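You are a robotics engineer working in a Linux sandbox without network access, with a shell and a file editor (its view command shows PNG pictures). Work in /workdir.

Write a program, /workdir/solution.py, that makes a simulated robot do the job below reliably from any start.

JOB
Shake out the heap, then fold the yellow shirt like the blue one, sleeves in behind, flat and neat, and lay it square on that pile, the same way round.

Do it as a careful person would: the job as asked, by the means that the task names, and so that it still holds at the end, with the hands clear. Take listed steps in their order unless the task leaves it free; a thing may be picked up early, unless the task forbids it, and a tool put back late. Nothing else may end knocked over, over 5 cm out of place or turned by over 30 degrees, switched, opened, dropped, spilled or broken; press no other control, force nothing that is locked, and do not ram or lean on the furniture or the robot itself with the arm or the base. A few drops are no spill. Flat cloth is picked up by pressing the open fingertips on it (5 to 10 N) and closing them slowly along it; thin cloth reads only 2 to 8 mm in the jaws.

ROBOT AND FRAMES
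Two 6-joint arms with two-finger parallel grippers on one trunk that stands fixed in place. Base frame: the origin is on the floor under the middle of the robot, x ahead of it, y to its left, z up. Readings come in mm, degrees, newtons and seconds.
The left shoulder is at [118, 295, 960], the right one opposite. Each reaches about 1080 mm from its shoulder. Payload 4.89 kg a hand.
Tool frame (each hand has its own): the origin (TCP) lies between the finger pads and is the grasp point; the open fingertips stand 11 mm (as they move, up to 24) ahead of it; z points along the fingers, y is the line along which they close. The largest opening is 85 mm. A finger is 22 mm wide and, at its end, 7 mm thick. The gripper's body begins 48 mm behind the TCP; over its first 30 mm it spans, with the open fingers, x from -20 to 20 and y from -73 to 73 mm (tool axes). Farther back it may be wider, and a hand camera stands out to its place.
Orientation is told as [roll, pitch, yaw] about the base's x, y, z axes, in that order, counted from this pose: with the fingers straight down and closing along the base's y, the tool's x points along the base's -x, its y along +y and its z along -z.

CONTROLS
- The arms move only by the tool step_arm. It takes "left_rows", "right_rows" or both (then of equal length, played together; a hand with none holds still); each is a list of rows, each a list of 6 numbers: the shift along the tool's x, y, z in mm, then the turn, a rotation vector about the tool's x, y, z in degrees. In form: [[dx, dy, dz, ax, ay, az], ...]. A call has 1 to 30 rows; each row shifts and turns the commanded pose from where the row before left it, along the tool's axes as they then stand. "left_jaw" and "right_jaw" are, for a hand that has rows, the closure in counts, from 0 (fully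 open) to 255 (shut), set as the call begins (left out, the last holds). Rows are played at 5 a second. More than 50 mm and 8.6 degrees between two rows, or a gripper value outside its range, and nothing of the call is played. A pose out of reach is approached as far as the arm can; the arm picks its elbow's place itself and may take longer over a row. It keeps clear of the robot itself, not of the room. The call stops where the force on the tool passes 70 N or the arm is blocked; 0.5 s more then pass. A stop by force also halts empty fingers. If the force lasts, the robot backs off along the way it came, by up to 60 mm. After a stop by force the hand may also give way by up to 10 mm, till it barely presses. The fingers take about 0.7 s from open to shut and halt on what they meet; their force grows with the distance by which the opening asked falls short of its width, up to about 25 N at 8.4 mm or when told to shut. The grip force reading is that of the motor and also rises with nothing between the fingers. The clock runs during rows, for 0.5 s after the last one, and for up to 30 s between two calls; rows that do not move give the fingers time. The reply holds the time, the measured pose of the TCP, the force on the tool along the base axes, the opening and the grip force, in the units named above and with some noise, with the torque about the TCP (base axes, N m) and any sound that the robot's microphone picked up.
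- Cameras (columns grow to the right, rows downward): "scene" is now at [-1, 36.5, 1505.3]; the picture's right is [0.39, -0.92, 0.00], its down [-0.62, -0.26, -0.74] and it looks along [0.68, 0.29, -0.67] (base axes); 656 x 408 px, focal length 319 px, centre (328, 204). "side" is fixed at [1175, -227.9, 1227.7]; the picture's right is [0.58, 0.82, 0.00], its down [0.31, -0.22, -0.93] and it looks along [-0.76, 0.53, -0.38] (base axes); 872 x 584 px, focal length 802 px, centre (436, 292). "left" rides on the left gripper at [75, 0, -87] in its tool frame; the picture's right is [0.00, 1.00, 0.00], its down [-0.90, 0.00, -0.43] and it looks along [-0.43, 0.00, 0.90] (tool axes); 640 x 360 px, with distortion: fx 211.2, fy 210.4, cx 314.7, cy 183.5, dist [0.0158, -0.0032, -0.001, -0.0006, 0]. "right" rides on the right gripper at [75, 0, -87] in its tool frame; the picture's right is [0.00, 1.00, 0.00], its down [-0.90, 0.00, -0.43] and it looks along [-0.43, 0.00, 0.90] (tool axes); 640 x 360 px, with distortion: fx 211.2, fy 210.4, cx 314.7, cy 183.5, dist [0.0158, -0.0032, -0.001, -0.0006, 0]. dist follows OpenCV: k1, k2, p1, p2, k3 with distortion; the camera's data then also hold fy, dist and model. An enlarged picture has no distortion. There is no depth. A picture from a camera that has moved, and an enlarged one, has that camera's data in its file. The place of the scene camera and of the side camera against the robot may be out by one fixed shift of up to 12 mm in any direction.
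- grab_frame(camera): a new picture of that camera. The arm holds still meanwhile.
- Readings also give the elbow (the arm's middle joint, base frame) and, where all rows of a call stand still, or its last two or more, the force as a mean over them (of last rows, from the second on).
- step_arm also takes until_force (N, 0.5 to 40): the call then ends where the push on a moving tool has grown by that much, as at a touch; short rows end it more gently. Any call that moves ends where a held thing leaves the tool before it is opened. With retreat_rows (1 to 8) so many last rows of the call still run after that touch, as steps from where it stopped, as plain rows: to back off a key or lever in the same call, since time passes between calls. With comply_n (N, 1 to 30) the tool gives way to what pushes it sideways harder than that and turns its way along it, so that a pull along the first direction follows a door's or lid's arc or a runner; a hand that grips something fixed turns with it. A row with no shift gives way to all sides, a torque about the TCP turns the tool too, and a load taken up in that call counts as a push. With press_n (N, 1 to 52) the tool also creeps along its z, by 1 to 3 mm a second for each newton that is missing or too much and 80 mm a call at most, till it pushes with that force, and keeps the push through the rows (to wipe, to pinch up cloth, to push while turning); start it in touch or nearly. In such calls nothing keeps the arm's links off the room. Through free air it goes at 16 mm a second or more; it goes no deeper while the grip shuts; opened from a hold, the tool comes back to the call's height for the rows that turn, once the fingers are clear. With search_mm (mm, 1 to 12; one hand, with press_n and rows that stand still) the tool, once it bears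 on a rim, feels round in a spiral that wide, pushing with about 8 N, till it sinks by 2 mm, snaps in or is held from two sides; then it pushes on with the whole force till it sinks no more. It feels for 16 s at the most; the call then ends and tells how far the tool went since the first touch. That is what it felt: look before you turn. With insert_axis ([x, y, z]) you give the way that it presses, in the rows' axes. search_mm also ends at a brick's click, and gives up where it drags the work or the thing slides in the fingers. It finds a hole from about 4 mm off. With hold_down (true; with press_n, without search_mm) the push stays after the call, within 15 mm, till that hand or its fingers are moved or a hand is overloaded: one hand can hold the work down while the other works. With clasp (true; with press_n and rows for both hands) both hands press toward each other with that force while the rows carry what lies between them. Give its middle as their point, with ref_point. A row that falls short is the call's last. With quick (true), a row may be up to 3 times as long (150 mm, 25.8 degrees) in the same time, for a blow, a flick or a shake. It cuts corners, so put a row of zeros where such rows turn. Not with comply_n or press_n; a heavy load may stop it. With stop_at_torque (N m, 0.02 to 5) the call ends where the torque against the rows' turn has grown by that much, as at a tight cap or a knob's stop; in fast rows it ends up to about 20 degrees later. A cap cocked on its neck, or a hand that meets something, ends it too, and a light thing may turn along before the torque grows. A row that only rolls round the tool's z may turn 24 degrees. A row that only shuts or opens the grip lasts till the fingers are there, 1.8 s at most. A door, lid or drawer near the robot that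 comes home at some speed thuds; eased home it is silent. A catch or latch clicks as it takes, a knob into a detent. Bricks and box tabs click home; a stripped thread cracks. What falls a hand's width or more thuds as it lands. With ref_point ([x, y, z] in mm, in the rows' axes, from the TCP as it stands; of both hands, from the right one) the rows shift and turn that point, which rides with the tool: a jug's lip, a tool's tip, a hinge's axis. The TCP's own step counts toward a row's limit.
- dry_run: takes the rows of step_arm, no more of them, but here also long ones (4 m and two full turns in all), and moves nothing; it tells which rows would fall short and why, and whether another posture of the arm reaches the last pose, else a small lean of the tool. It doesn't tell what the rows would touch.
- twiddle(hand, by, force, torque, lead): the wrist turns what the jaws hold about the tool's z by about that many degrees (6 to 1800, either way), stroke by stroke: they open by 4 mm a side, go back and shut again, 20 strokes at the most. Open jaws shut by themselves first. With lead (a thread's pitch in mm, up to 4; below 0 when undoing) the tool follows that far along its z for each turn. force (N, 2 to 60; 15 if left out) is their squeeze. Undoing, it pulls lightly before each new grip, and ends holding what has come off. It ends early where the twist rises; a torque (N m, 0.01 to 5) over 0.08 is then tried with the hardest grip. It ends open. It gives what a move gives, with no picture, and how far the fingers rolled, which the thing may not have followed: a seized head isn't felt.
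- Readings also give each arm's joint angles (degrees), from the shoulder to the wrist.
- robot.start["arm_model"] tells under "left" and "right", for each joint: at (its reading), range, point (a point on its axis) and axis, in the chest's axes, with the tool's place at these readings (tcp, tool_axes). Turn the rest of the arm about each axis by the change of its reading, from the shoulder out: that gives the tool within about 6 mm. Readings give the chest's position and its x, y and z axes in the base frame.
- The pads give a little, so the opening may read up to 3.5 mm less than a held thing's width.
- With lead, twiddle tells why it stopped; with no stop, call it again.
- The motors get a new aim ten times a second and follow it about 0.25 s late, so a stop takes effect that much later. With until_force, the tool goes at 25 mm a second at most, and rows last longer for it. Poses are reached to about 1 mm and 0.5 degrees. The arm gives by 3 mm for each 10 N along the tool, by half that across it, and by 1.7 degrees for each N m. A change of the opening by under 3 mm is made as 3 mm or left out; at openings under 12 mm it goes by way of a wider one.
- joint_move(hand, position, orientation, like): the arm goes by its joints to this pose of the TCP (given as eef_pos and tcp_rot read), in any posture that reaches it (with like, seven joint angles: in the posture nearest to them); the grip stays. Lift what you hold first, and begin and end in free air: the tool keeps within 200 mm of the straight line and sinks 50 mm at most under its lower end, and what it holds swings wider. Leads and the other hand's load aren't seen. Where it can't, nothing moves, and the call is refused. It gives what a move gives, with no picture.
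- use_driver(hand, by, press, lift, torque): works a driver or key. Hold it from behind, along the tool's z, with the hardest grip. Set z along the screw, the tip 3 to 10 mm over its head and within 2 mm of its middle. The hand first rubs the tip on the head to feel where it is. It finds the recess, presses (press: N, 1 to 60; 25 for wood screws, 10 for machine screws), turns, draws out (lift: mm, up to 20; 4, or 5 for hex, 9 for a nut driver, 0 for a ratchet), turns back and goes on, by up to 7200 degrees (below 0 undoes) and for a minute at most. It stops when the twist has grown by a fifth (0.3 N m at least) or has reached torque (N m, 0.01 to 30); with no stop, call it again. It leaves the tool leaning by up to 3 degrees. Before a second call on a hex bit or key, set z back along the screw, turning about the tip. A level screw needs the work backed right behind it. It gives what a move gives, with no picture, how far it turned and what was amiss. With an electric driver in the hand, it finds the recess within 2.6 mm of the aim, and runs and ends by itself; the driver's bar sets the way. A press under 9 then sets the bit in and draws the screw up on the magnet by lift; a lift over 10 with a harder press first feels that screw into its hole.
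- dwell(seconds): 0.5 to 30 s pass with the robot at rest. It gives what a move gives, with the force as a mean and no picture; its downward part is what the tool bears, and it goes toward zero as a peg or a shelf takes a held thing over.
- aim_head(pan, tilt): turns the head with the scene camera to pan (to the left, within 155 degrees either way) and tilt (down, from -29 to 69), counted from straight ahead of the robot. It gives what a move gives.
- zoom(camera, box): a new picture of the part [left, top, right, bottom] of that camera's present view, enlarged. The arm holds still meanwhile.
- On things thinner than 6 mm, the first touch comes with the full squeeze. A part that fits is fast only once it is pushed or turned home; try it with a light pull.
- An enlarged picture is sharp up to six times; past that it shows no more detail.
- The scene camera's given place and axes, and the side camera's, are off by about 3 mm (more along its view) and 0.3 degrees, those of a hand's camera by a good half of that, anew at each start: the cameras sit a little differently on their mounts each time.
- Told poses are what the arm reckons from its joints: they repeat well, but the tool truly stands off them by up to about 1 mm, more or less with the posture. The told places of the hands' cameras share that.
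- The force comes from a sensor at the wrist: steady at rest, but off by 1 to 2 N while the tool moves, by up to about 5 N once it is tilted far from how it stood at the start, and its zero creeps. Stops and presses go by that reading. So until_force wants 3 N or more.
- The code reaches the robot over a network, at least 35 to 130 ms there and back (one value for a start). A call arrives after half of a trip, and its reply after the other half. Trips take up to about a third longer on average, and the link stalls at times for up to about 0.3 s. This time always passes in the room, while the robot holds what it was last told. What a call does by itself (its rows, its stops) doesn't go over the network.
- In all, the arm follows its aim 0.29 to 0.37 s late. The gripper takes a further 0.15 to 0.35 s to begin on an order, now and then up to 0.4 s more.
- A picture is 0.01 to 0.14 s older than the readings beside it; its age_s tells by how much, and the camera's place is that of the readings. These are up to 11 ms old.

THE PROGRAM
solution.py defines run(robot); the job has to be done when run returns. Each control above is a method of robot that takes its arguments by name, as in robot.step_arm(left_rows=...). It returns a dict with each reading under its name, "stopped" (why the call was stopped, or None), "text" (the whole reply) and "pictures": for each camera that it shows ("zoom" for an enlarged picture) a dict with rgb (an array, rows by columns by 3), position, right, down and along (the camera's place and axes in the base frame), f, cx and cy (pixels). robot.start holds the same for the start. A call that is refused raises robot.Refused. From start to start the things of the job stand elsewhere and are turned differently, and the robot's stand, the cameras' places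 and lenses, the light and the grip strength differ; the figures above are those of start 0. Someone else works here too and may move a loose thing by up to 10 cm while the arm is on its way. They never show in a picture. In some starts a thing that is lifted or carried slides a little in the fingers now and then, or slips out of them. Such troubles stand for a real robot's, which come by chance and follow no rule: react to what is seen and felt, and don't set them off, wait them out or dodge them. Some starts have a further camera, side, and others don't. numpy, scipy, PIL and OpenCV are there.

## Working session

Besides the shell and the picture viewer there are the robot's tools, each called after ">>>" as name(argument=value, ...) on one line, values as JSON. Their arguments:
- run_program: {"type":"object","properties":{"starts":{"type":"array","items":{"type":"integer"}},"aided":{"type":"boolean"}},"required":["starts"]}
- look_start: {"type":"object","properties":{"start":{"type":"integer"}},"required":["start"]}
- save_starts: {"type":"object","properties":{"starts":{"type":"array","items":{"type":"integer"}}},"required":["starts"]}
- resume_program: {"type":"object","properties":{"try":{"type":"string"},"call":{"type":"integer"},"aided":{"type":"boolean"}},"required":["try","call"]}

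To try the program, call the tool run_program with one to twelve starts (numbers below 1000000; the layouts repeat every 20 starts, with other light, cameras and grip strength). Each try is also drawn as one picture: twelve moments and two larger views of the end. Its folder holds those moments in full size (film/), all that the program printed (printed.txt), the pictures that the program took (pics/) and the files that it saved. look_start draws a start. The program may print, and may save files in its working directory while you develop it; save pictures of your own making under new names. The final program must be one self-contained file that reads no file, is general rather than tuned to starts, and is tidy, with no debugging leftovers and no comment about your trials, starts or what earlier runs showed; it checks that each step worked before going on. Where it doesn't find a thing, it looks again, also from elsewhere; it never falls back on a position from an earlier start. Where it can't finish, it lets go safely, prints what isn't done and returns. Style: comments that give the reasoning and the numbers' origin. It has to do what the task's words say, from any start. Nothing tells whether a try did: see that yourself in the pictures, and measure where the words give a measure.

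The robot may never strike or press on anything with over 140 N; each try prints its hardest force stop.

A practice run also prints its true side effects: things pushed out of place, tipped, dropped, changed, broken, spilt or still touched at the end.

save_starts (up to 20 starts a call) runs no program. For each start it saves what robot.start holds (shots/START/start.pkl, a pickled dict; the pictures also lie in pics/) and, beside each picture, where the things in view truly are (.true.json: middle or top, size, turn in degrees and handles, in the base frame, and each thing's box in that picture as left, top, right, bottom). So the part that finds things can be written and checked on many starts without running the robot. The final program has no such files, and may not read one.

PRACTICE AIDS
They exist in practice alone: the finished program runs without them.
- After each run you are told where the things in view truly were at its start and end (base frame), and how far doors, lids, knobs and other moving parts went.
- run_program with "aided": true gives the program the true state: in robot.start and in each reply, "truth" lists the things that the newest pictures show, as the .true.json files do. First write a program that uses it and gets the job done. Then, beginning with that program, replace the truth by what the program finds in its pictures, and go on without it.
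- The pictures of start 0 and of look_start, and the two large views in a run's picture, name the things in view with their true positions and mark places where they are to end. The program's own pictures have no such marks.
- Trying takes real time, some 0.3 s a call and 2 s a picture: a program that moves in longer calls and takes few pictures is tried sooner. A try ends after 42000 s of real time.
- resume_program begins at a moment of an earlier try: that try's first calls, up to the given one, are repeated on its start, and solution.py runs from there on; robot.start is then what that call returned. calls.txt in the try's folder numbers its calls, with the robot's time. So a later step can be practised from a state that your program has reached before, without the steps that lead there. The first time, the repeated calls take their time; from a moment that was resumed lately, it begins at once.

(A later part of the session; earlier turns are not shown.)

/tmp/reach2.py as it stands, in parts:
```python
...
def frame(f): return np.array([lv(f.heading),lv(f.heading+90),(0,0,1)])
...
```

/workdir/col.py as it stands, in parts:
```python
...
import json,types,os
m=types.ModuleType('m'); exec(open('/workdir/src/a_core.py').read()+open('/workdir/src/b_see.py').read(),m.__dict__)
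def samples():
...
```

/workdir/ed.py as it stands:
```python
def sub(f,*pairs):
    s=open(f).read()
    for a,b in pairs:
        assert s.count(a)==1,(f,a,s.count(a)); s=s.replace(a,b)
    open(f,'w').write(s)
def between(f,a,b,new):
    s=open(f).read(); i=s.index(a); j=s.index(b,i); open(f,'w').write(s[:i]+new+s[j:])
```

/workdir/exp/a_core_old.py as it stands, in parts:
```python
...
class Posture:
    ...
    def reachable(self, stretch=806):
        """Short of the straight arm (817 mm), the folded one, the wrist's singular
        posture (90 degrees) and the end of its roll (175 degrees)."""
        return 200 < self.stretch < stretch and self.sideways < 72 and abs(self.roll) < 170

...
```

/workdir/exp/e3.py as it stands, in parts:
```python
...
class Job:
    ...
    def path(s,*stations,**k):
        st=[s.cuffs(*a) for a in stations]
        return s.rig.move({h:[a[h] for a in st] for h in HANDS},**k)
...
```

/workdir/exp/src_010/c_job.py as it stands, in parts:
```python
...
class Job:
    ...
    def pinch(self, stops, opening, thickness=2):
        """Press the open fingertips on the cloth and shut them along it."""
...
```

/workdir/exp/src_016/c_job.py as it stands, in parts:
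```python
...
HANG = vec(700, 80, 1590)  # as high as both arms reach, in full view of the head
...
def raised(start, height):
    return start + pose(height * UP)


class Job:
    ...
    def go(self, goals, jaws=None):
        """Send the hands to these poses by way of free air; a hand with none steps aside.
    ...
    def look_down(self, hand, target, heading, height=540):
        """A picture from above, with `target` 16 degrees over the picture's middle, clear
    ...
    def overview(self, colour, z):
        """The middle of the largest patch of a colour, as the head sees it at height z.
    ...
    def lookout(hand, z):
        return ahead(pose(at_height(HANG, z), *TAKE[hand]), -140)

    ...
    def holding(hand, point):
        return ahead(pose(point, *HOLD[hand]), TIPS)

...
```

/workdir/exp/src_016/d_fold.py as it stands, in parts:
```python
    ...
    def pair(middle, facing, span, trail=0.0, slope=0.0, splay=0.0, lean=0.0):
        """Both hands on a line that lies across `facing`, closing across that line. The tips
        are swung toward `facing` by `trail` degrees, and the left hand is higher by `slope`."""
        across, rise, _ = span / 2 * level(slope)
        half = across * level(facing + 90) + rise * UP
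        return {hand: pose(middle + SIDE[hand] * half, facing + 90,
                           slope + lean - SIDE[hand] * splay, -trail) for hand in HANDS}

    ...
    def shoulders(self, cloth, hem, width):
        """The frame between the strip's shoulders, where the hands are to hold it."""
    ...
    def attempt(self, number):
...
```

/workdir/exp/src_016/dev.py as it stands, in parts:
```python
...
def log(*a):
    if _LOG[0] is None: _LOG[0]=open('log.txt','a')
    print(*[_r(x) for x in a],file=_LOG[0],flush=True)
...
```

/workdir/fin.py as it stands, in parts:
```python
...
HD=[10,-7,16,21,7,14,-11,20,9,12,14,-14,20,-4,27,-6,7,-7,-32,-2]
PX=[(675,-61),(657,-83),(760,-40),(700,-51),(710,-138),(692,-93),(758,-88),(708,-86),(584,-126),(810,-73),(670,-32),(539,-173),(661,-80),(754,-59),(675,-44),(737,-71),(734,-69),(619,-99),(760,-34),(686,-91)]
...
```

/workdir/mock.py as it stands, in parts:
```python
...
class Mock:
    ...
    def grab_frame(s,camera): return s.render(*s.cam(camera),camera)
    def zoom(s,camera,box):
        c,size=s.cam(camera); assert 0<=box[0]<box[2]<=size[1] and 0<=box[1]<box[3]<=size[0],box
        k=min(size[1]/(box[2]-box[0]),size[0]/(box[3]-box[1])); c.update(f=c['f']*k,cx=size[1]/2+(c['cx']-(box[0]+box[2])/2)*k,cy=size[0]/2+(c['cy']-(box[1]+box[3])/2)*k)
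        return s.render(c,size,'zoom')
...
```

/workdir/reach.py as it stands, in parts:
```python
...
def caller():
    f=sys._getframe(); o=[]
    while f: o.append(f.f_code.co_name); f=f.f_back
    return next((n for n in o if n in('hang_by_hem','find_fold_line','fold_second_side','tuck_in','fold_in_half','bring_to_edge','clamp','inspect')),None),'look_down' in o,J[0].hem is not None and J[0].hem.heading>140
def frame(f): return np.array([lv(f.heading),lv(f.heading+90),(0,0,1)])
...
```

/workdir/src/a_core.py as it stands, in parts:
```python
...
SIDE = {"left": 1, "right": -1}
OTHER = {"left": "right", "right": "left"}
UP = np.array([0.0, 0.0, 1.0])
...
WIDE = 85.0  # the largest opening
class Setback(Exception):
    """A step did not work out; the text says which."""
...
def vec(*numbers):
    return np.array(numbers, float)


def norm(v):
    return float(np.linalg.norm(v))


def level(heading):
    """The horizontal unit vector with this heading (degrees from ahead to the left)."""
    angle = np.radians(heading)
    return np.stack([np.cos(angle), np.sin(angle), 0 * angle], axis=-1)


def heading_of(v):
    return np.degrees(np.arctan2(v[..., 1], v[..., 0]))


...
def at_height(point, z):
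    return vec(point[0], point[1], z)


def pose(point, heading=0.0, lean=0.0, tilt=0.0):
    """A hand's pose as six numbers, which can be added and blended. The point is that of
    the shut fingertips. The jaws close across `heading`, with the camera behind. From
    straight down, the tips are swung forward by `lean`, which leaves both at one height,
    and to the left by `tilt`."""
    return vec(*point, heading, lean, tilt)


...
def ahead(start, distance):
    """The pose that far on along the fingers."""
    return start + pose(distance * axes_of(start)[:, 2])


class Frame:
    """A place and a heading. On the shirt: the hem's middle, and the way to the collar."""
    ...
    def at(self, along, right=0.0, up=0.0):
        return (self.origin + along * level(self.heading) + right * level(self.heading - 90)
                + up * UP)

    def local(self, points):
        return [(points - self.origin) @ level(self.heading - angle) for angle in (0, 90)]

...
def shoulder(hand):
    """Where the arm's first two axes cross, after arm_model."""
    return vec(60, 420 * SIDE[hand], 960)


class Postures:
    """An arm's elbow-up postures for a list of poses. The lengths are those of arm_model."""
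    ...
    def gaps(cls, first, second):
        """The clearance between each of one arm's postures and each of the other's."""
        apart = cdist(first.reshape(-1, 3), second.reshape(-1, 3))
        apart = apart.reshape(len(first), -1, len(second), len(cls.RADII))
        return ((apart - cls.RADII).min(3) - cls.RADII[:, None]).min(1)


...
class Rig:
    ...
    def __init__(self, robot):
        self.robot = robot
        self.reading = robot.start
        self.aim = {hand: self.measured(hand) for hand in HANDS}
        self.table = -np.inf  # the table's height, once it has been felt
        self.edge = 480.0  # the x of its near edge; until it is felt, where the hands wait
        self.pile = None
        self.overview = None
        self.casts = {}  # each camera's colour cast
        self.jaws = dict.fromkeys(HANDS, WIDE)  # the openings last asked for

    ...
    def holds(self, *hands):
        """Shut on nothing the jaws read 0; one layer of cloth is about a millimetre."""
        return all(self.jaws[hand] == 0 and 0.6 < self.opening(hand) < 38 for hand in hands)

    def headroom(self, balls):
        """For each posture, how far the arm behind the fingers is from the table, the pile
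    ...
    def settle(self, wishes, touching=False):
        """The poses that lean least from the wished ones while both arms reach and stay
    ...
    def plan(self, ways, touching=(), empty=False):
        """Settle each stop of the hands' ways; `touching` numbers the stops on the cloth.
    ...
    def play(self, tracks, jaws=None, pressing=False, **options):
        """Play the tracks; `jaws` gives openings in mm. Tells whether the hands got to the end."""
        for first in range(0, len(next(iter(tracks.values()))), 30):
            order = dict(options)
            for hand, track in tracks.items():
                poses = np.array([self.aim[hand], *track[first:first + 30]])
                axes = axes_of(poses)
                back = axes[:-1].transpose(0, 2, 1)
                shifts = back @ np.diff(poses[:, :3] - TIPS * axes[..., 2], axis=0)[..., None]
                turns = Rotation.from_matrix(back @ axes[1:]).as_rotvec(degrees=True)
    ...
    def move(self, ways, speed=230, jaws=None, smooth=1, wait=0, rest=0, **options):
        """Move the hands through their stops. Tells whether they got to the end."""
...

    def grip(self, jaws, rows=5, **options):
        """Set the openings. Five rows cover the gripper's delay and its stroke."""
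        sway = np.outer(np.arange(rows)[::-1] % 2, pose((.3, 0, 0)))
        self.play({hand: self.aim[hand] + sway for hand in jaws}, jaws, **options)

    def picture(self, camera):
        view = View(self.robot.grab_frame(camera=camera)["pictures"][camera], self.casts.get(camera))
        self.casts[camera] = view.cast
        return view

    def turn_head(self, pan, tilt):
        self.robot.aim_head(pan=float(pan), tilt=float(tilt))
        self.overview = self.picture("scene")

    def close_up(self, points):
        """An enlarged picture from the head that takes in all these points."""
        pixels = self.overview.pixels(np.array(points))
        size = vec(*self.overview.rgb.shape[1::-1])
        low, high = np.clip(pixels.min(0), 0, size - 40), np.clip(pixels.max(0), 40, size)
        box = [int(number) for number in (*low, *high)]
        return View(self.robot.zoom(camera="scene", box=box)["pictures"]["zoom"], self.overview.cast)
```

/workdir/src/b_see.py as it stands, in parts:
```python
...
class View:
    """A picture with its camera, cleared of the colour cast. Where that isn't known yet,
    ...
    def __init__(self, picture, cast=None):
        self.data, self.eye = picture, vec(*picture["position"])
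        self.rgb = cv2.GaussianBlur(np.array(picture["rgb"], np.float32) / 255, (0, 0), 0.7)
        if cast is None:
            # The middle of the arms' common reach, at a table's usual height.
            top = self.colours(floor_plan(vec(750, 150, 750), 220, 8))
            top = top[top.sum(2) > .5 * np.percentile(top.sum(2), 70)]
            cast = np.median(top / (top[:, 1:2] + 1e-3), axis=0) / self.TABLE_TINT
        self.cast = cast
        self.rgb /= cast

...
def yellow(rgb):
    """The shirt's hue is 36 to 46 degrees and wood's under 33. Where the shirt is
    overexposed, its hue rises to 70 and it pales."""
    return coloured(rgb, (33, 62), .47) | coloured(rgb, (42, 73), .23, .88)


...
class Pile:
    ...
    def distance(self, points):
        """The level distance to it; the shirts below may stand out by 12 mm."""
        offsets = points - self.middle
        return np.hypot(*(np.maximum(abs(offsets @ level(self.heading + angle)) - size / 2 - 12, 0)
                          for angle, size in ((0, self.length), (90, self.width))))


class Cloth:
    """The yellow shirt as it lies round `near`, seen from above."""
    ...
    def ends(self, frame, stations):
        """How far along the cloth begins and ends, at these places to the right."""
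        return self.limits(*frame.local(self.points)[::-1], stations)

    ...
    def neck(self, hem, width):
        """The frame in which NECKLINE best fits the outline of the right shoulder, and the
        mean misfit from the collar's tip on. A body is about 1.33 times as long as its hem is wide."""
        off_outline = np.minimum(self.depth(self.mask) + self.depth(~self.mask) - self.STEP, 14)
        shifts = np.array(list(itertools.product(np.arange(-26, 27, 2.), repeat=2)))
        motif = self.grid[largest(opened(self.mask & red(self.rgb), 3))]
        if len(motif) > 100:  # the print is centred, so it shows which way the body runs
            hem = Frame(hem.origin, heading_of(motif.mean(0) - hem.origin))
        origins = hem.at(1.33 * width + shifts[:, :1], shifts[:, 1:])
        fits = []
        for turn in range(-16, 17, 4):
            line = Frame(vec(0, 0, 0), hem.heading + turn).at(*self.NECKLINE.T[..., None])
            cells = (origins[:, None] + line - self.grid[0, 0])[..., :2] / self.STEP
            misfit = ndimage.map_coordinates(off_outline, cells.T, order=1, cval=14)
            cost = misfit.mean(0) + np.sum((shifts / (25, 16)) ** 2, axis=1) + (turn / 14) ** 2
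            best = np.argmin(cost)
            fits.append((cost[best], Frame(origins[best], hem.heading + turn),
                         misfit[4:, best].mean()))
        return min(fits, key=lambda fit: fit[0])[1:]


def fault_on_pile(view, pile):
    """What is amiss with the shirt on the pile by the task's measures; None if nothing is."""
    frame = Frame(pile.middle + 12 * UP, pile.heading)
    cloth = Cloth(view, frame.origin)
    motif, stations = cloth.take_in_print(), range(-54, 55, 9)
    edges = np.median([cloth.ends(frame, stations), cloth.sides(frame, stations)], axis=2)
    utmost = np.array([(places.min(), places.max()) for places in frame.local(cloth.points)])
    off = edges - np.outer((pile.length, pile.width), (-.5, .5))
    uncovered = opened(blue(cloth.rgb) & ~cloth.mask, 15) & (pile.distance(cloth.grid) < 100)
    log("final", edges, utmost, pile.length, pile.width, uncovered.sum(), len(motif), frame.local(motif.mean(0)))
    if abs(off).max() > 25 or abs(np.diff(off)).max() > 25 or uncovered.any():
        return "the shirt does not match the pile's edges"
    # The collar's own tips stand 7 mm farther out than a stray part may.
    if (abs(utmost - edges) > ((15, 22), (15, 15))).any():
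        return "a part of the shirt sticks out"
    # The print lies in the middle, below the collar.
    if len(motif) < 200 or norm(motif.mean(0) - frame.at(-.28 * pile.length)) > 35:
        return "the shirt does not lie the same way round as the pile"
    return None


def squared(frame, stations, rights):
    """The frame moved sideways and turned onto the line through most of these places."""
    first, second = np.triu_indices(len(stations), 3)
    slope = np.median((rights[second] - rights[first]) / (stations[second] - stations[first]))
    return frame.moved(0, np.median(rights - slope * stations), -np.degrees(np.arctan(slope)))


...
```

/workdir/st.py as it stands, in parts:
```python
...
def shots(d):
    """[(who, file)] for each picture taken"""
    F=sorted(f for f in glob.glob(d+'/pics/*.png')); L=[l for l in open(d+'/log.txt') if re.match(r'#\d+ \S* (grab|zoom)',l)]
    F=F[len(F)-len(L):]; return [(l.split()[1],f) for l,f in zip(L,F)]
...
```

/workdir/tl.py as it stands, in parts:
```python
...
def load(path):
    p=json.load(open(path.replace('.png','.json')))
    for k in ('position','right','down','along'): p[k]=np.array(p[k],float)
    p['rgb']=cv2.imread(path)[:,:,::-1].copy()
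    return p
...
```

View /workdir/v/a.png

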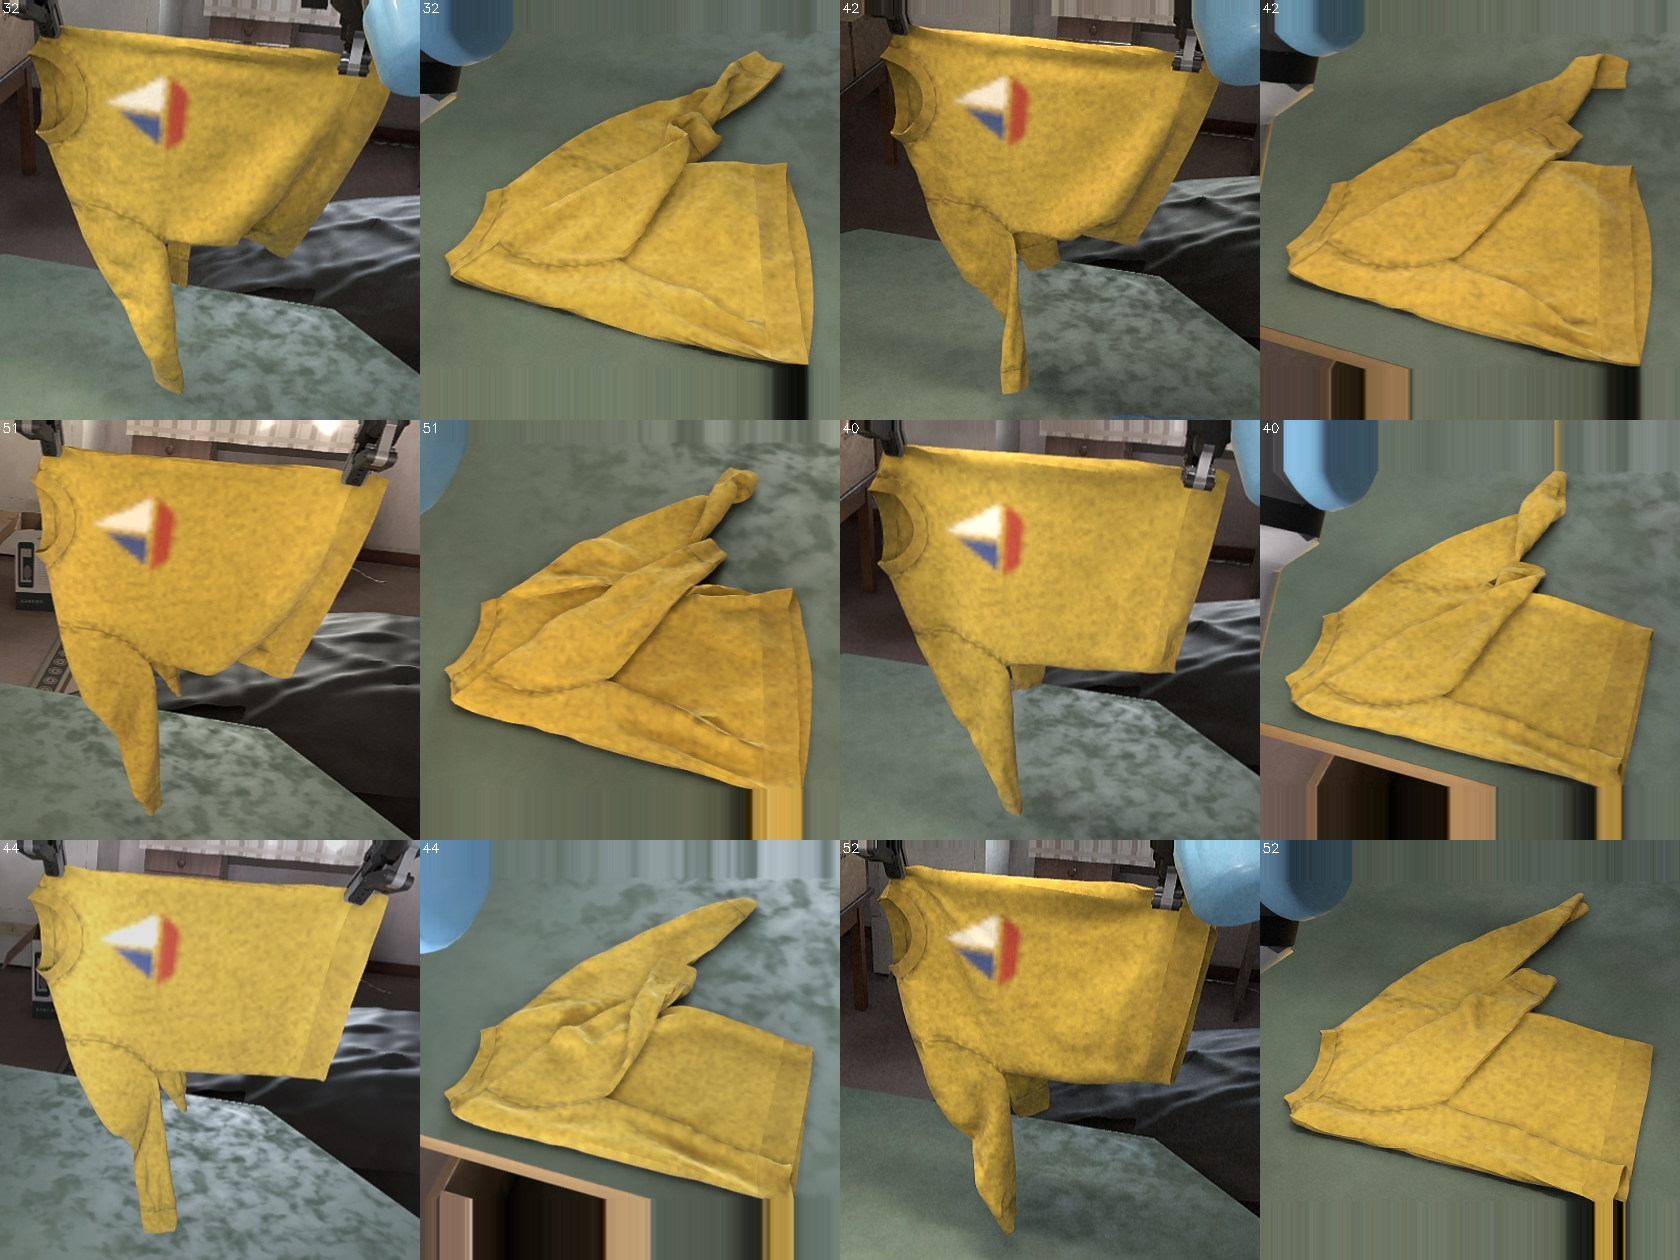

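```bash
cd /workdir && export OMP_NUM_THREADS=1; cat > /tmp/c7.py <<'E'
import sys; sys.path.insert(0,'/workdir')
from col import *
for k in(40,42,43,44,46,49,58,55,51):
    L=open(f'runs/017_start{k}/log.txt').read().split('\n'); T=[]
    for l in L:
        if l.startswith('#'): who=l.split()[1]; kind=l.split()[2]
        if l.startswith('    truth') and kind=='grab' and 'inspect' in who: T.append(eval(l.split('truth')[1]))
    t=T[1]; F=m.Frame(m.vec(*PX[k%20],781),HD[k%20]); loc=lambda p:np.round(F.local(np.array(p))).astype(int).T.tolist()
    print(k,'c',loc(t['centre']),'neck',loc(t['neck']),'corners',loc(t['corners']),{a:t[a] for a in t if a not in('centre','neck','corners','own_corners')})
class R:
    start={h+'_tcp_rot':[0,0,0] for h in m.HANDS}|{h+'_eef_pos':[500,0,1000] for h in m.HANDS}
exec(open('src/c_job.py').read()+open('src/d_fold.py').read(),m.__dict__)
J=m.Job(R); r=J.rig; r.table=730
for E,y in((370,46),(420,60),(420,110)):
  r.edge=E
  for trail in(25,30,35,40,45):
    for lean,splay in((0,15),(10,15),(0,25),(0,10)):
        s=J.pair(m.vec(E-14,y,718),0,140,trail,0,splay,lean); A={h:m.Postures(h,s[h][None]) for h in s}
        print(E,y,trail,lean,splay,[(int(A[h].easy[0])+int(A[h].reachable[0]),round(r.headroom(A[h].balls)[0])) for h in A],round(m.Postures.gaps(A['left'].balls,A['right'].balls)[0,0]),end=' | ')
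    print()
E
python3 /tmp/c7.py | cut -c1-260; grep -h '^clamp' runs/015_*/log.txt | tr '\n' ';'
```

```text
40 c [-12, -7] neck [102, -14] corners [[98, 70], [79, -97], [-77, -83], [-68, 86]] {'top_z': 821.0, 'lies_open': 0.22}
42 c [-15, 6] neck [96, 10] corners [[108, 72], [56, -88], [-78, -58], [-64, 111]] {'top_z': 826.0, 'lies_open': 0.22}
43 c [-7, -2] neck [94, -15] corners [[105, 79], [88, -87], [-75, -64], [-63, 99]] {'top_z': 817.0, 'lies_open': 0.23}
44 c [-14, -6] neck [94, 0] corners [[86, 77], [75, -84], [-78, -78], [-77, 83]] {'top_z': 821.0, 'lies_open': 0.21}
46 c [-13, -4] neck [96, -4] corners [[76, -90], [-80, -66], [-72, 93], [92, 80]] {'top_z': 819.0, 'lies_open': 0.21}
49 c [-5, 1] neck [106, 3] corners [[107, 72], [90, -82], [-70, -69], [-57, 91]] {'top_z': 818.0, 'lies_open': 0.21}
58 c [-11, -6] neck [99, 5] corners [[82, -96], [-72, -86], [-67, 91], [89, 82]] {'top_z': 819.0, 'lies_open': 0.23}
55 c [-26, -5] neck [74, 8] corners [[69, -82], [-78, -77], [-91, 77], [68, 89]] {'top_z': 819.0, 'lies_open': 0.2}
51 c [-9, 1] neck [87, -16] corners [[68, -82], [-60, -77], [-54, 106], [109, 71]] {'top_z': 838.0, 'lies_open': 0.19}
370 46 25 0 15 [(2, 31), (2, 35)] 69 | 370 46 25 10 15 [(2, 45), (2, 17)] 70 | 370 46 25 0 25 [(0, 16), (2, 17)] 118 | 370 46 25 0 10 [(2, 38), (2, 43)] 45 | 
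370 46 30 0 15 [(2, 11), (2, 14)] 69 | 370 46 30 10 15 [(2, 26), (2, -3)] 70 | 370 46 30 0 25 [(0, -5), (2, -3)] 118 | 370 46 30 0 10 [(2, 19), (2, 23)] 45 | 
370 46 35 0 15 [(1, -8), (2, -5)] 69 | 370 46 35 10 15 [(2, 7), (2, -24)] 64 | 370 46 35 0 25 [(0, -24), (2, -24)] 118 | 370 46 35 0 10 [(2, 0), (2, 4)] 45 | 
370 46 40 0 15 [(0, -27), (2, -24)] 61 | 370 46 40 10 15 [(2, -12), (2, -44)] 22 | 370 46 40 0 25 [(0, -43), (2, -44)] 118 | 370 46 40 0 10 [(2, -19), (2, -15)] 45 | 
370 46 45 0 15 [(0, -48), (2, -44)] 34 | 370 46 45 10 15 [(2, -33), (2, -58)] -18 | 370 46 45 0 25 [(0, -58), (2, -58)] 99 | 370 46 45 0 10 [(2, -40), (2, -35)] 16 | 
420 60 25 0 15 [(2, 53), (2, 57)] 69 | 420 60 25 10 15 [(2, 59), (2, 49)] 70 | 420 60 25 0 25 [(2, 44), (2, 49)] 118 | 420 60 25 0 10 [(2, 57), (2, 58)] 45 | 
420 60 30 0 15 [(2, 29), (2, 38)] 69 | 420 60 30 10 15 [(2, 39), (2, 30)] 70 | 420 60 30 0 25 [(1, 22), (2, 30)] 118 | 420 60 30 0 10 [(2, 34), (2, 43)] 45 | 
420 60 35 0 15 [(2, 6), (2, 15)] 69 | 420 60 35 10 15 [(2, 15), (2, 10)] 70 | 420 60 35 0 25 [(0, 1), (2, 10)] 118 | 420 60 35 0 10 [(2, 10), (2, 20)] 45 | 
420 60 40 0 15 [(2, -17), (2, -7)] 69 | 420 60 40 10 15 [(2, -9), (2, -7)] 64 | 420 60 40 0 25 [(0, -19), (2, -7)] 118 | 420 60 40 0 10 [(2, -13), (2, -3)] 45 | 
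420 60 45 0 15 [(2, -38), (2, -28)] 69 | 420 60 45 10 15 [(2, -34), (2, -19)] 29 | 420 60 45 0 25 [(0, -32), (2, -19)] 118 | 420 60 45 0 10 [(2, -37), (2, -27)] 45 | 
420 110 25 0 15 [(1, 52), (2, 57)] 69 | 420 110 25 10 15 [(2, 59), (2, 49)] 70 | 420 110 25 0 25 [(0, 44), (2, 49)] 118 | 420 110 25 0 10 [(2, 55), (2, 58)] 45 | 
420 110 30 0 15 [(0, 28), (2, 42)] 69 | 420 110 30 10 15 [(2, 35), (2, 34)] 70 | 420 110 30 0 25 [(0, 21), (2, 34)] 118 | 420 110 30 0 10 [(1, 31), (2, 47)] 45 | 
420 110 35 0 15 [(0, 4), (2, 19)] 69 | 420 110 35 10 15 [(2, 11), (2, 15)] 70 | 420 110 35 0 25 [(0, -2), (2, 15)] 118 | 420 110 35 0 10 [(0, 7), (2, 24)] 45 | 
420 110 40 0 15 [(0, -19), (2, -3)] 69 | 420 110 40 10 15 [(1, -13), (2, -2)] 70 | 420 110 40 0 25 [(0, -25), (2, -2)] 118 | 420 110 40 0 10 [(0, -17), (2, 1)] 45 | 
420 110 45 0 15 [(0, -42), (2, -24)] 69 | 420 110 45 10 15 [(0, -37), (2, -15)] 70 | 420 110 45 0 25 [(0, -44), (2, -15)] 118 | 420 110 45 0 10 [(0, -41), (2, -22)] 45 | 
clamp 50 0 133.9 122.46;clamp 40 0 124.21 122.44;clamp 40 5 128.33 126.42;clamp 35 5 86.75 121.22;clamp 35 0 64.0 126.0;clamp 40 10 158.9 126.01;clamp 30 0 44.35 130.22;clamp 35 5 97.35 134.4;clamp 40 10 154.09 124.47;clamp 40 0 121.69 132.92;clamp 35 10 106.0 120.0;clamp 35 0 115.78 120.08;
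```

```bash
cd /workdir && export OMP_NUM_THREADS=1; cp -r src exp/src_017b; cat > /tmp/c8.py <<'E'
import sys; sys.path.insert(0,'/workdir')
from col import *
for d in sorted(glob.glob('runs/01[57]_start*')):
    f=[f for w,f in shots(d) if 'fold_second_side' in w and 'zoom' not in f]
    if not f: continue
    l=[l for l in open(d+'/log.txt') if l.startswith('second')][-1]; o=np.array(eval(l[7:l.index(']')+1])); h=float(l[l.index(']')+1:].split()[0])
    F=m.Frame(o,h); c=m.Cloth(m.View(load(f[-1])),F.at(170,-50,5)); e=c.ends(F,[-160,-100,-20,0])[0]
    print(d[-2:],e.round(),round(e[2]-e[0]),end=' ; ')
E
python3 /tmp/c8.py; grep -n "V(" src/[abcd]_*.py | wc -l; grep -n "V(\|\.V\b\|VAR" reach.py sim.py simfin.py mock.py | cut -c1-160 | head -20; grep -n "View\|picture" reach.py sim.py | cut -c1-200 | head -20
```

```text
20 [-3. -2.  2.  1.] 5 ; 21 [-2.  1.  1.  1.] 3 ; 22 [-5. -1.  1.  2.] 6 ; 25 [-3.  1.  2.  1.] 4 ; 28 [-2.  3.  3.  5.] 5 ; 30 [-6. -1.  1.  1.] 7 ; 31 [6. 5. 5. 5.] -1 ; 32 [-14.  -6.  16.  22.] 30 ; 34 [-2. -1.  1.  1.] 3 ; 36 [-5.  1.  1.  1.] 5 ; 37 [-4.  0.  2.  2.] 6 ; 39 [-4. -1. -1.  1.] 3 ; 40 [-4. -0.  4.  4.] 8 ; 42 [-8. -2. 14. 22.] 22 ; 43 [-4. -2.  1.  4.] 5 ; 37
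reach.py:11:    S.VAR["slant"]=16; m=Sim(3,c=16,mut=.35); j=ready(S,m); hem=S.vec(672,359,730); m.c.flat(hem[:2],183,1); m.dwell(.2); j.hem=S.Frame(hem,0); D={}
reach.py:21:    if not S.V('drop',0): return
reach.py:25:        if S.V('drop',0) in H: r.jaws[S.V('drop',0)]=1
reach.py:31:    D=pickle.load(open('/tmp/replay.pkl','rb')); S.VAR.update(VAR); m=Replay(i,c=16); m.late=False; S._LOG[0]=open(f'/tmp/mock{i}.txt','w'); j=S.Job
reach.py:34:        if k[0]: m.late=True; f=j.hem.moved(*rs.uniform(-1,1,3)*(12,12,4)*S.V('noise',1)*k[1]*(1-.7*k[2])); m.c.X[:,:3]=D[k]@frame(f)+f.origin
reach.py:48:    else: VAR=eval('dict(%s)'%','.join(a for a in sys.argv[1:] if '=' in a)); pmap(go,[int(a) for a in sys.argv[1:] if '=' not in a] or range(20))
sim.py:39:                    s.stop[h]=(sum(n) if on else 0)*c.par[0]; c.X[mid,2]+=.4; c.V[mid,2]+=.12; s.drag[h]=(k,np.sign(L[k,1])); c.W[k]=0
sim.py:85:            s.asleep=np.percentile(abs(s.c.V),99)/s.c.DT<4
simfin.py:6:    i,*o=arg.split(':'); i=int(i); S.VAR.clear(); S.VAR.update(eval('dict(%s)'%','.join(o))); c=S.V('c',16); m=Sim(i,c=c,mut=.35); lg=f'/tmp/fin{sys
reach.py:11:    S.VAR["slant"]=16; m=Sim(3,c=16,mut=.35); j=ready(S,m); hem=S.vec(672,359,730); m.c.flat(hem[:2],183,1); m.dwell(.2); j.hem=S.Frame(hem,0); D={}; J[0]=j; pic=j.rig.picture; cu=j.rig.cl
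reach.py:16:    j.rig.picture=spy; j.rig.close_up=spy2; j.fold(); pickle.dump(D,open('/tmp/replay.pkl','wb')); print(list(D))
reach.py:24:        o=play(*a,**k); m2=Mock(i); m2.p=dict(m.p); m2.r=copy.deepcopy({a:b for a,b in m.r.items() if a!='pictures'}); j2=copy.copy(j); j2.rig=r=copy.copy(j.rig); del r.play; r.robot=m2; r
reach.py:31:    D=pickle.load(open('/tmp/replay.pkl','rb')); S.VAR.update(VAR); m=Replay(i,c=16); m.late=False; S._LOG[0]=open(f'/tmp/mock{i}.txt','w'); j=S.Job(S._Spy(m)); pic=j.rig.picture; cu=j.rig
reach.py:42:    j.rig.picture=spy; j.rig.close_up=spy2; j.tauten=lambda a,b,span,c:span+11; hook(j,m,i); S.fault_on_pile=lambda *a:None
sim.py:105:        return dict(pictures={name:dict(c,rgb=im)},truth=[dict(name='yellow shirt',own_corners=[s.c.at(130,t).round().tolist() for t in(-330,330)]),s.T['folded blue shirt']])Traceback (most recent call last):
  File "/tmp/c8.py", line 7, in <module>
    F=m.Frame(o,h); c=m.Cloth(m.View(load(f[-1])),F.at(170,-50,5)); e=c.ends(F,[-160,-100,-20,0])[0]
                      ~~~~~~~^^^^^^^^^^^^^^^^^^^^^^^^^^^^^^^^^^^^^
  File "<string>", line 557, in __init__
m.Setback: the shirt was not in sight
```

```bash
cd /workdir && python3 - <<'E'
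from ed import *
import re
for f in('src/c_job.py','src/d_fold.py'):
    s=open(f).read()
    s=re.sub(r'''V\(['"]\w+['"], (-?[\d.]+)\)''',r'\1',s)
    open(f,'w').write(s)
s=open('src/a_core.py').read()
open('src/a_core.py','w').write('''"""Shake out the yellow shirt, fold it like the blue one and lay it on the pile.

1. Feel the table's height and near edge; measure the pile and find its collar.
2. Hang the heap up and take its lowest end, hand over hand, till both cuffs are held.
3. Shake it out, then lay it down, take it by the hem and draw it out face up.
4. Fold each side in behind the back with its sleeve, then the hem to the shoulders.
5. Take hem and shoulders together at the table's edge, and lay the shirt face up on the pile.

Each step is checked by the jaws' opening, the force or a picture. After a setback the shirt
is put down and the job begins afresh. Lengths are in mm, angles in degrees, in the base frame.
"""

'''+s)
sub('src/a_core.py',
('''        self.pile = None
        self.overview = None
''','''        self.pile = None
        self.head_view = None
'''),
('''        view = View(self.robot.grab_frame(camera=camera)["pictures"][camera], self.casts.get(camera))
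''','''        picture = self.robot.grab_frame(camera=camera)["pictures"][camera]
        view = View(picture, self.casts.get(camera))
'''),
('''        self.overview = self.picture''','''        self.head_view = self.picture'''),
('self.overview.pixels','self.head_view.pixels'),('self.overview.rgb','self.head_view.rgb'),
('''        return View(self.robot.zoom(camera="scene", box=box)["pictures"]["zoom"], self.overview.cast)''',
'''        picture = self.robot.zoom(camera="scene", box=box)["pictures"]["zoom"]
        return View(picture, self.head_view.cast)'''),
('''        """Set the openings. Five rows cover the gripper's delay and its stroke."""''',
'''        """Set the openings. Five rows cover the gripper's delay and its stroke. They sway by a
        hair, because rows that stand still would each wait for the fingers."""'''),
('''    def grip(self, jaws, rows=5, **options):''','''    def grip(self, jaws, rows=5):'''),
('''for hand in jaws}, jaws, **options)''','''for hand in jaws}, jaws)'''),
('''        """Play the tracks; `jaws` gives openings in mm. Tells whether the hands got to the end."""''',
'''        """Play the tracks; `jaws` gives openings in mm, and `pressing` says that the hands may
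        come to bear on something. Tells whether they got to the end."""'''))
sub('src/b_see.py',
('''            top = top[top.sum(2) > .5 * np.percentile(top.sum(2), 70)]''','''            top = top[(top.sum(2) > .5 * np.percentile(top.sum(2), 70)) & ~yellow(top)]'''),
('''        mean misfit from the collar's tip on. A body is about 1.33 times as long as its hem is wide."""''',
'''        mean misfit from the collar's tip on. The body is about 1.33 hems long."""'''))
between('src/b_see.py','''    # The print lies in the middle, below the collar.''','''def squared''','''    # The print lies centred under the collar, so it tells where that is.
    if len(motif) < 200 or frame.local(motif.mean(0))[0] > -.1 * pile.length:
        return "the shirt does not lie the same way round as the pile"
    if abs(frame.local(motif.mean(0))[1] - edges[1].mean()) > 18:
        return "the shirt's front lies off the middle"
    return None


''')
E
sed -n '/^def fault_on_pile/,/^def hanging_sheet/p' src/b_see.py; cat ed.py; grep -n "V(" src/[abcd]_*.py
```

```text
def fault_on_pile(view, pile):
    """What is amiss with the shirt on the pile by the task's measures; None if nothing is."""
    frame = Frame(pile.middle + 12 * UP, pile.heading)
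    cloth = Cloth(view, frame.origin)
    motif, stations = cloth.take_in_print(), range(-54, 55, 9)
    edges = np.median([cloth.ends(frame, stations), cloth.sides(frame, stations)], axis=2)
    utmost = np.array([(places.min(), places.max()) for places in frame.local(cloth.points)])
    off = edges - np.outer((pile.length, pile.width), (-.5, .5))
    uncovered = opened(blue(cloth.rgb) & ~cloth.mask, 15) & (pile.distance(cloth.grid) < 100)
    log("final", edges, utmost, pile.length, pile.width, uncovered.sum(), len(motif), frame.local(motif.mean(0)))
    if abs(off).max() > 25 or abs(np.diff(off)).max() > 25 or uncovered.any():
        return "the shirt does not match the pile's edges"
    # The collar's own tips stand 7 mm farther out than a stray part may.
    if (abs(utmost - edges) > ((15, 22), (15, 15))).any():
        return "a part of the shirt sticks out"
    # The print lies centred under the collar, so it tells where that is.
    if len(motif) < 200 or frame.local(motif.mean(0))[0] > -.1 * pile.length:
        return "the shirt does not lie the same way round as the pile"
    if abs(frame.local(motif.mean(0))[1] - edges[1].mean()) > 18:
        return "the shirt's front lies off the middle"
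    return None


def squared(frame, stations, rights):
    """The frame moved sideways and turned onto the line through most of these places."""
    first, second = np.triu_indices(len(stations), 3)
    slope = np.median((rights[second] - rights[first]) / (stations[second] - stations[first]))
    return frame.moved(0, np.median(rights - slope * stations), -np.degrees(np.arctan(slope)))


def hanging_sheet(view, left, right):
def sub(f,*pairs):
    s=open(f).read()
    for a,b in pairs:
        assert s.count(a)==1,(f,a,s.count(a)); s=s.replace(a,b)
    open(f,'w').write(s)
def between(f,a,b,new):
    s=open(f).read(); i=s.index(a); j=s.index(b,i); open(f,'w').write(s[:i]+new+s[j:])
src/c_job.py:191:        for hand in V("pickers", ("right", "left")):
src/d_fold.py:477:        self.pat_flat(V("pats", [(-45, -18), (-45, 18)]))
```

```bash
cd /workdir && python3 - <<'E'
from ed import *
f='src/c_job.py'
between(f,'    def lift_heap(self','    def take_lowest','''    def spot_on_heap(self, attempt):
        """A place under the heap, well inside its outline and elsewhere at each attempt.
        It is on the pile only if the shirt lies there."""
        rig = self.rig
        near = self.overview(yellow, rig.table + 25)
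        hand = "left" if near[1] > -20 else "right"
        cloth = Cloth(self.look_down(hand, near, -20 * SIDE[hand], 380), near)
        beside = rig.pile.distance(cloth.grid) > 0
        depth, ground = cloth.depth(cloth.mask & beside), rig.table
        on_pile = cloth.depth(cloth.mask & ~beside)
        if depth.max() < min(on_pile.max(), 35):
            depth, ground = on_pile, rig.pile.middle[2]
        inside = cloth.grid[depth >= min(depth.max() * .8, 35)]
        wanted = inside.mean(0) + min(attempt, 1) * 50 * level(100 * attempt)
        return at_height(inside[np.argmin(np.linalg.norm(inside - wanted, axis=1))], ground)

    def lift_heap(self, attempt):
        """Take the heap and hang it up. Returns the hand that has it."""
        rig, spot = self.rig, self.spot_on_heap(attempt)
        for hand in ("right", "left"):
            grasp = rig.settle({hand: pose(spot + 22 * UP, heading_of(spot - shoulder(hand)))},
                               touching=True)[0]
            way = grasp and rig.plan({hand: [raised(ahead(grasp[hand], -60), 20), grasp[hand]]})
            if way:
                break
        else:
            raise Setback("the shirt lies out of reach")
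        if attempt:  # by now it may lie too flat for a plain grasp
            self.pinch([{hand: raised(grasp[hand], -22)}], 42, 7)
        else:
            self.go({hand: way[hand][0]}, {hand: 42})
            rig.move(way, 120)
            rig.grip({hand: 0})
        if not rig.holds(hand):
            raise Setback("the fingers did not get the heap")
        free = OTHER[hand]
        stand = self.lookout(free, 1200)
        lifted = rig.plan({hand: [pose(at_height(.8 * spot + .2 * HANG, rig.table + 330),
                                       rig.aim[hand][3], 30)]})[hand]
        rig.move({hand: lifted + [self.holding(hand, HANG)],
                  free: [.7 * rig.aim[free] + .3 * stand, stand]}, 500, {free: WIDE}, smooth=5)
        return hand

''')
E
grep -n "lift_heap" runs/017_start{47,51,52}/log.txt | grep step | sed 's/runs.017_start//; s/attempt>take_cuffs>lift_heap//' | cut -c1-150 | grep -v "look_down\|overview"; grep -h '_before\|_extra' runs/017_start49/log.txt | grep step | grep -v "inspect\|>go" | cut -c1-190
```

```text
47/log.txt:40:#28 >go step 5 {'quick': True, 'right_jaw': 129} t=38.4 real=176 | l [541, 719, 1104] [0, 0, 0] F[-0.3, -0.1, -0.2] w85.1 | r [724, 276,
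47/log.txt:41:#29  step 4 {} t=39.9 real=251 | r [742, 293, 775] [0, -24, 46] F[0.1, 0.6, 0.9] w42.2 
47/log.txt:42:#30 >grip step 5 {'right_jaw': 255} t=43.0 real=550 | r [742, 293, 775] [0, -24, 46] F[0.7, 0.4, 0.2] w5.0 
47/log.txt:43:#31  step 13 {'quick': True, 'left_jaw': 0} t=47.2 real=850 | l [557, 138, 1252] [0, -72, -22] F[2.5, 0.0, -1.8] w85.1 | r [697, 80, 159
47/log.txt:93:#60 >go step 5 {'quick': True, 'right_jaw': 129} t=92.5 real=3135 | l [537, 722, 1102] [0, 0, 0] F[1.1, -0.2, -0.8] w85.1 | r [663, 299,
47/log.txt:94:#61  step 4 {} t=94.8 real=3228 | r [676, 313, 776] [0, -18, 50] F[-0.1, 0.5, 0.0] w42.2 
47/log.txt:95:#62 >pinch>go step 2 {'quick': True, 'right_jaw': 129} t=96.8 real=3314 | l [542, 720, 1105] [0, 0, 0] F[0.1, -0.1, -0.2] w85.1 | r [676
47/log.txt:96:#63 >pinch step 2 {} t=97.9 real=3369 | r [677, 314, 766] [-1, -18, 50] F[1.5, -1.8, 13.0] w43.6 
47/log.txt:97:#64 >pinch step 2 {'press_n': 7, 'right_jaw': 255} t=101.1 real=3582 | r [675, 313, 767] [0, -18, 50] F[0.2, 1.4, 7.5] w5.9 
47/log.txt:98:#65  step 13 {'quick': True, 'left_jaw': 0} t=105.4 real=3788 | l [556, 139, 1249] [0, -72, -22] F[1.9, 0.7, -1.4] w85.1 | r [701, 82, 1
51/log.txt:40:#28 >go step 2 {'quick': True, 'right_jaw': 129} t=39.6 real=186 | l [471, 719, 1104] [0, 0, 0] F[-0.3, 0.0, -0.1] w0.0 | r [813, -194, 
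51/log.txt:41:#29  step 4 {} t=41.1 real=253 | r [813, -195, 778] [0, 0, 17] F[0.3, 0.1, 2.0] w42.4 
51/log.txt:42:#30 >grip step 5 {'right_jaw': 255} t=47.7 real=884 | r [813, -194, 777] [0, 0, 17] F[0.6, 0.2, 1.4] w6.0 
51/log.txt:43:#31  step 13 {'quick': True, 'left_jaw': 0} t=51.3 real=1119 | l [552, 137, 1252] [0, -72, -22] F[-4.7, 4.0, 0.6] w85.2 | r [698, 82, 15
51/log.txt:90:#57 >go step 6 {'quick': True, 'right_jaw': 129} t=95.6 real=2839 | l [470, 721, 1102] [0, 0, 0] F[0.0, -0.2, 0.0] w85.2 | r [728, 291, 
51/log.txt:91:#58  step 4 {} t=97.1 real=2857 | r [748, 313, 773] [0, -30, 47] F[-0.3, 0.9, 1.6] w42.4 
51/log.txt:92:#59 >pinch>go step 2 {'quick': True, 'right_jaw': 129} t=99.2 real=2872 | l [470, 720, 1104] [0, 0, 0] F[-0.2, -0.1, 0.1] w85.2 | r [747
51/log.txt:93:#60 >pinch step 2 {} t=100.4 real=2899 | r [747, 314, 759] [0, -30, 47] F[-0.8, 1.3, 5.2] w42.8 
51/log.txt:94:#61 >pinch step 2 {'press_n': 7, 'right_jaw': 255} t=102.8 real=3019 | r [748, 314, 760] [0, -30, 47] F[0.3, 0.7, 7.6] w4.8 
51/log.txt:95:#62  step 13 {'quick': True, 'left_jaw': 0} t=106.3 real=3167 | l [556, 139, 1252] [0, -72, -22] F[-4.9, 3.8, 1.1] w85.2 | r [701, 77, 1
52/log.txt:40:#28 >go step 5 {'quick': True, 'right_jaw': 129} t=37.1 real=188 | l [470, 720, 1104] [0, 0, 0] F[-0.3, 0.2, -0.2] w85.2 | r [634, 297, 
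52/log.txt:41:#29  step 4 {} t=38.7 real=251 | r [639, 303, 775] [0, -6, 51] F[-0.4, 0.1, 1.8] w41.6 
52/log.txt:42:#30 >grip step 5 {'right_jaw': 255} t=45.1 real=889 | r [639, 303, 775] [0, -6, 51] F[-0.9, -0.2, 1.7] w8.0 
52/log.txt:43:#31  step 13 {'quick': True, 'left_jaw': 0} t=48.5 real=1152 | l [557, 139, 1253] [-1, -72, -21] F[-1.4, -0.8, 0.0] w85.2 | r [702, 81, 
52/log.txt:125:#76 >go step 6 {'quick': True, 'right_jaw': 129} t=126.0 real=4409 | l [470, 718, 1105] [0, 0, 0] F[0.1, 1.1, -0.2] w85.2 | r [659, 332
52/log.txt:126:#77  step 4 {} t=128.3 real=4419 | r [675, 350, 775] [0, -24, 51] F[-0.2, 0.5, 0.8] w42.0 
52/log.txt:127:#78 >pinch>go step 2 {'quick': True, 'right_jaw': 129} t=130.3 real=4426 | l [469, 719, 1105] [0, 0, 0] F[-1.2, 0.7, 0.1] w85.2 | r [67
52/log.txt:128:#79 >pinch step 2 {} t=131.3 real=4441 | r [676, 350, 759] [0, -24, 51] F[-1.3, 0.3, 0.4] w42.0 
52/log.txt:129:#80 >pinch step 2 {'press_n': 7, 'right_jaw': 255} t=134.0 real=4596 | r [677, 352, 757] [0, -24, 51] F[-2.7, 0.5, 6.6] w1.6 
52/log.txt:130:#81  step 13 {'quick': True, 'left_jaw': 0} t=137.2 real=4735 | l [555, 137, 1250] [1, -72, -23] F[-1.4, -0.2, 0.0] w85.2 | r [700, 84,
#144 attempt>fold>finish>_before>pat_flat step 3 {} t=254.0 real=10046 | l [755, -11, 818] [0, -12, -78] F[-0.2, -0.4, 5.8] w29.6 | r [778, -122, 818] [0, -12, 102] F[0.7, -0.2, 6.9] w29.9 
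#145 attempt>fold>finish>_before>pat_flat step 6 {} t=256.0 real=10204 | l [763, -46, 820] [0, -12, -78] F[-0.6, 1.0, 9.8] w29.9 | r [786, -157, 817] [0, -12, 102] F[0.2, -0.6, 4.5] w29.9 
#146 attempt>fold>finish>_before>pat_flat step 2 {} t=258.1 real=10305 | l [762, -46, 862] [0, -12, -78] F[-0.4, 0.0, 0.1] w29.6 | r [786, -157, 861] [0, -12, 102] F[1.4, -0.7, 0.8] w29.9 
#152 attempt>fold>finish>_extra>pat_flat step 3 {} t=268.2 real=10399 | l [745, -12, 816] [0, -12, -78] F[-1.2, 0.2, 8.9] w29.9 | r [770, -124, 816] [-1, -12, 102] F[1.1, -0.5, 11.3] w30.8 
#153 attempt>fold>finish>_extra>pat_flat step 7 {} t=270.4 real=10521 | l [754, -47, 819] [1, -12, -78] F[0.3, 0.4, 14.2] w31.3 | r [776, -159, 814] [0, -12, 102] F[1.0, -0.6, 6.8] w29.9 
#154 attempt>fold>finish>_extra>pat_flat step 7 {} t=272.6 real=10643 | l [782, -42, 820] [0, -12, -78] F[-2.5, 0.3, 16.1] w30.8 | r [806, -152, 815] [0, -12, 102] F[0.2, -0.3, 8.1] w29.9 
#155 attempt>fold>finish>_extra>pat_flat step 7 {} t=274.8 real=10743 | l [774, -6, 816] [0, -12, -78] F[-0.6, 0.3, 8.4] w29.6 | r [798, -117, 817] [0, -12, 102] F[-0.2, -0.3, 12.9] w29.9 
#156 attempt>fold>finish>_extra>pat_flat step 2 {} t=276.9 real=10827 | l [773, -6, 861] [0, -12, -78] F[0.1, 0.4, 0.2] w29.6 | r [798, -117, 862] [0, -12, 102] F[1.1, 0.3, 0.6] w29.9 
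```

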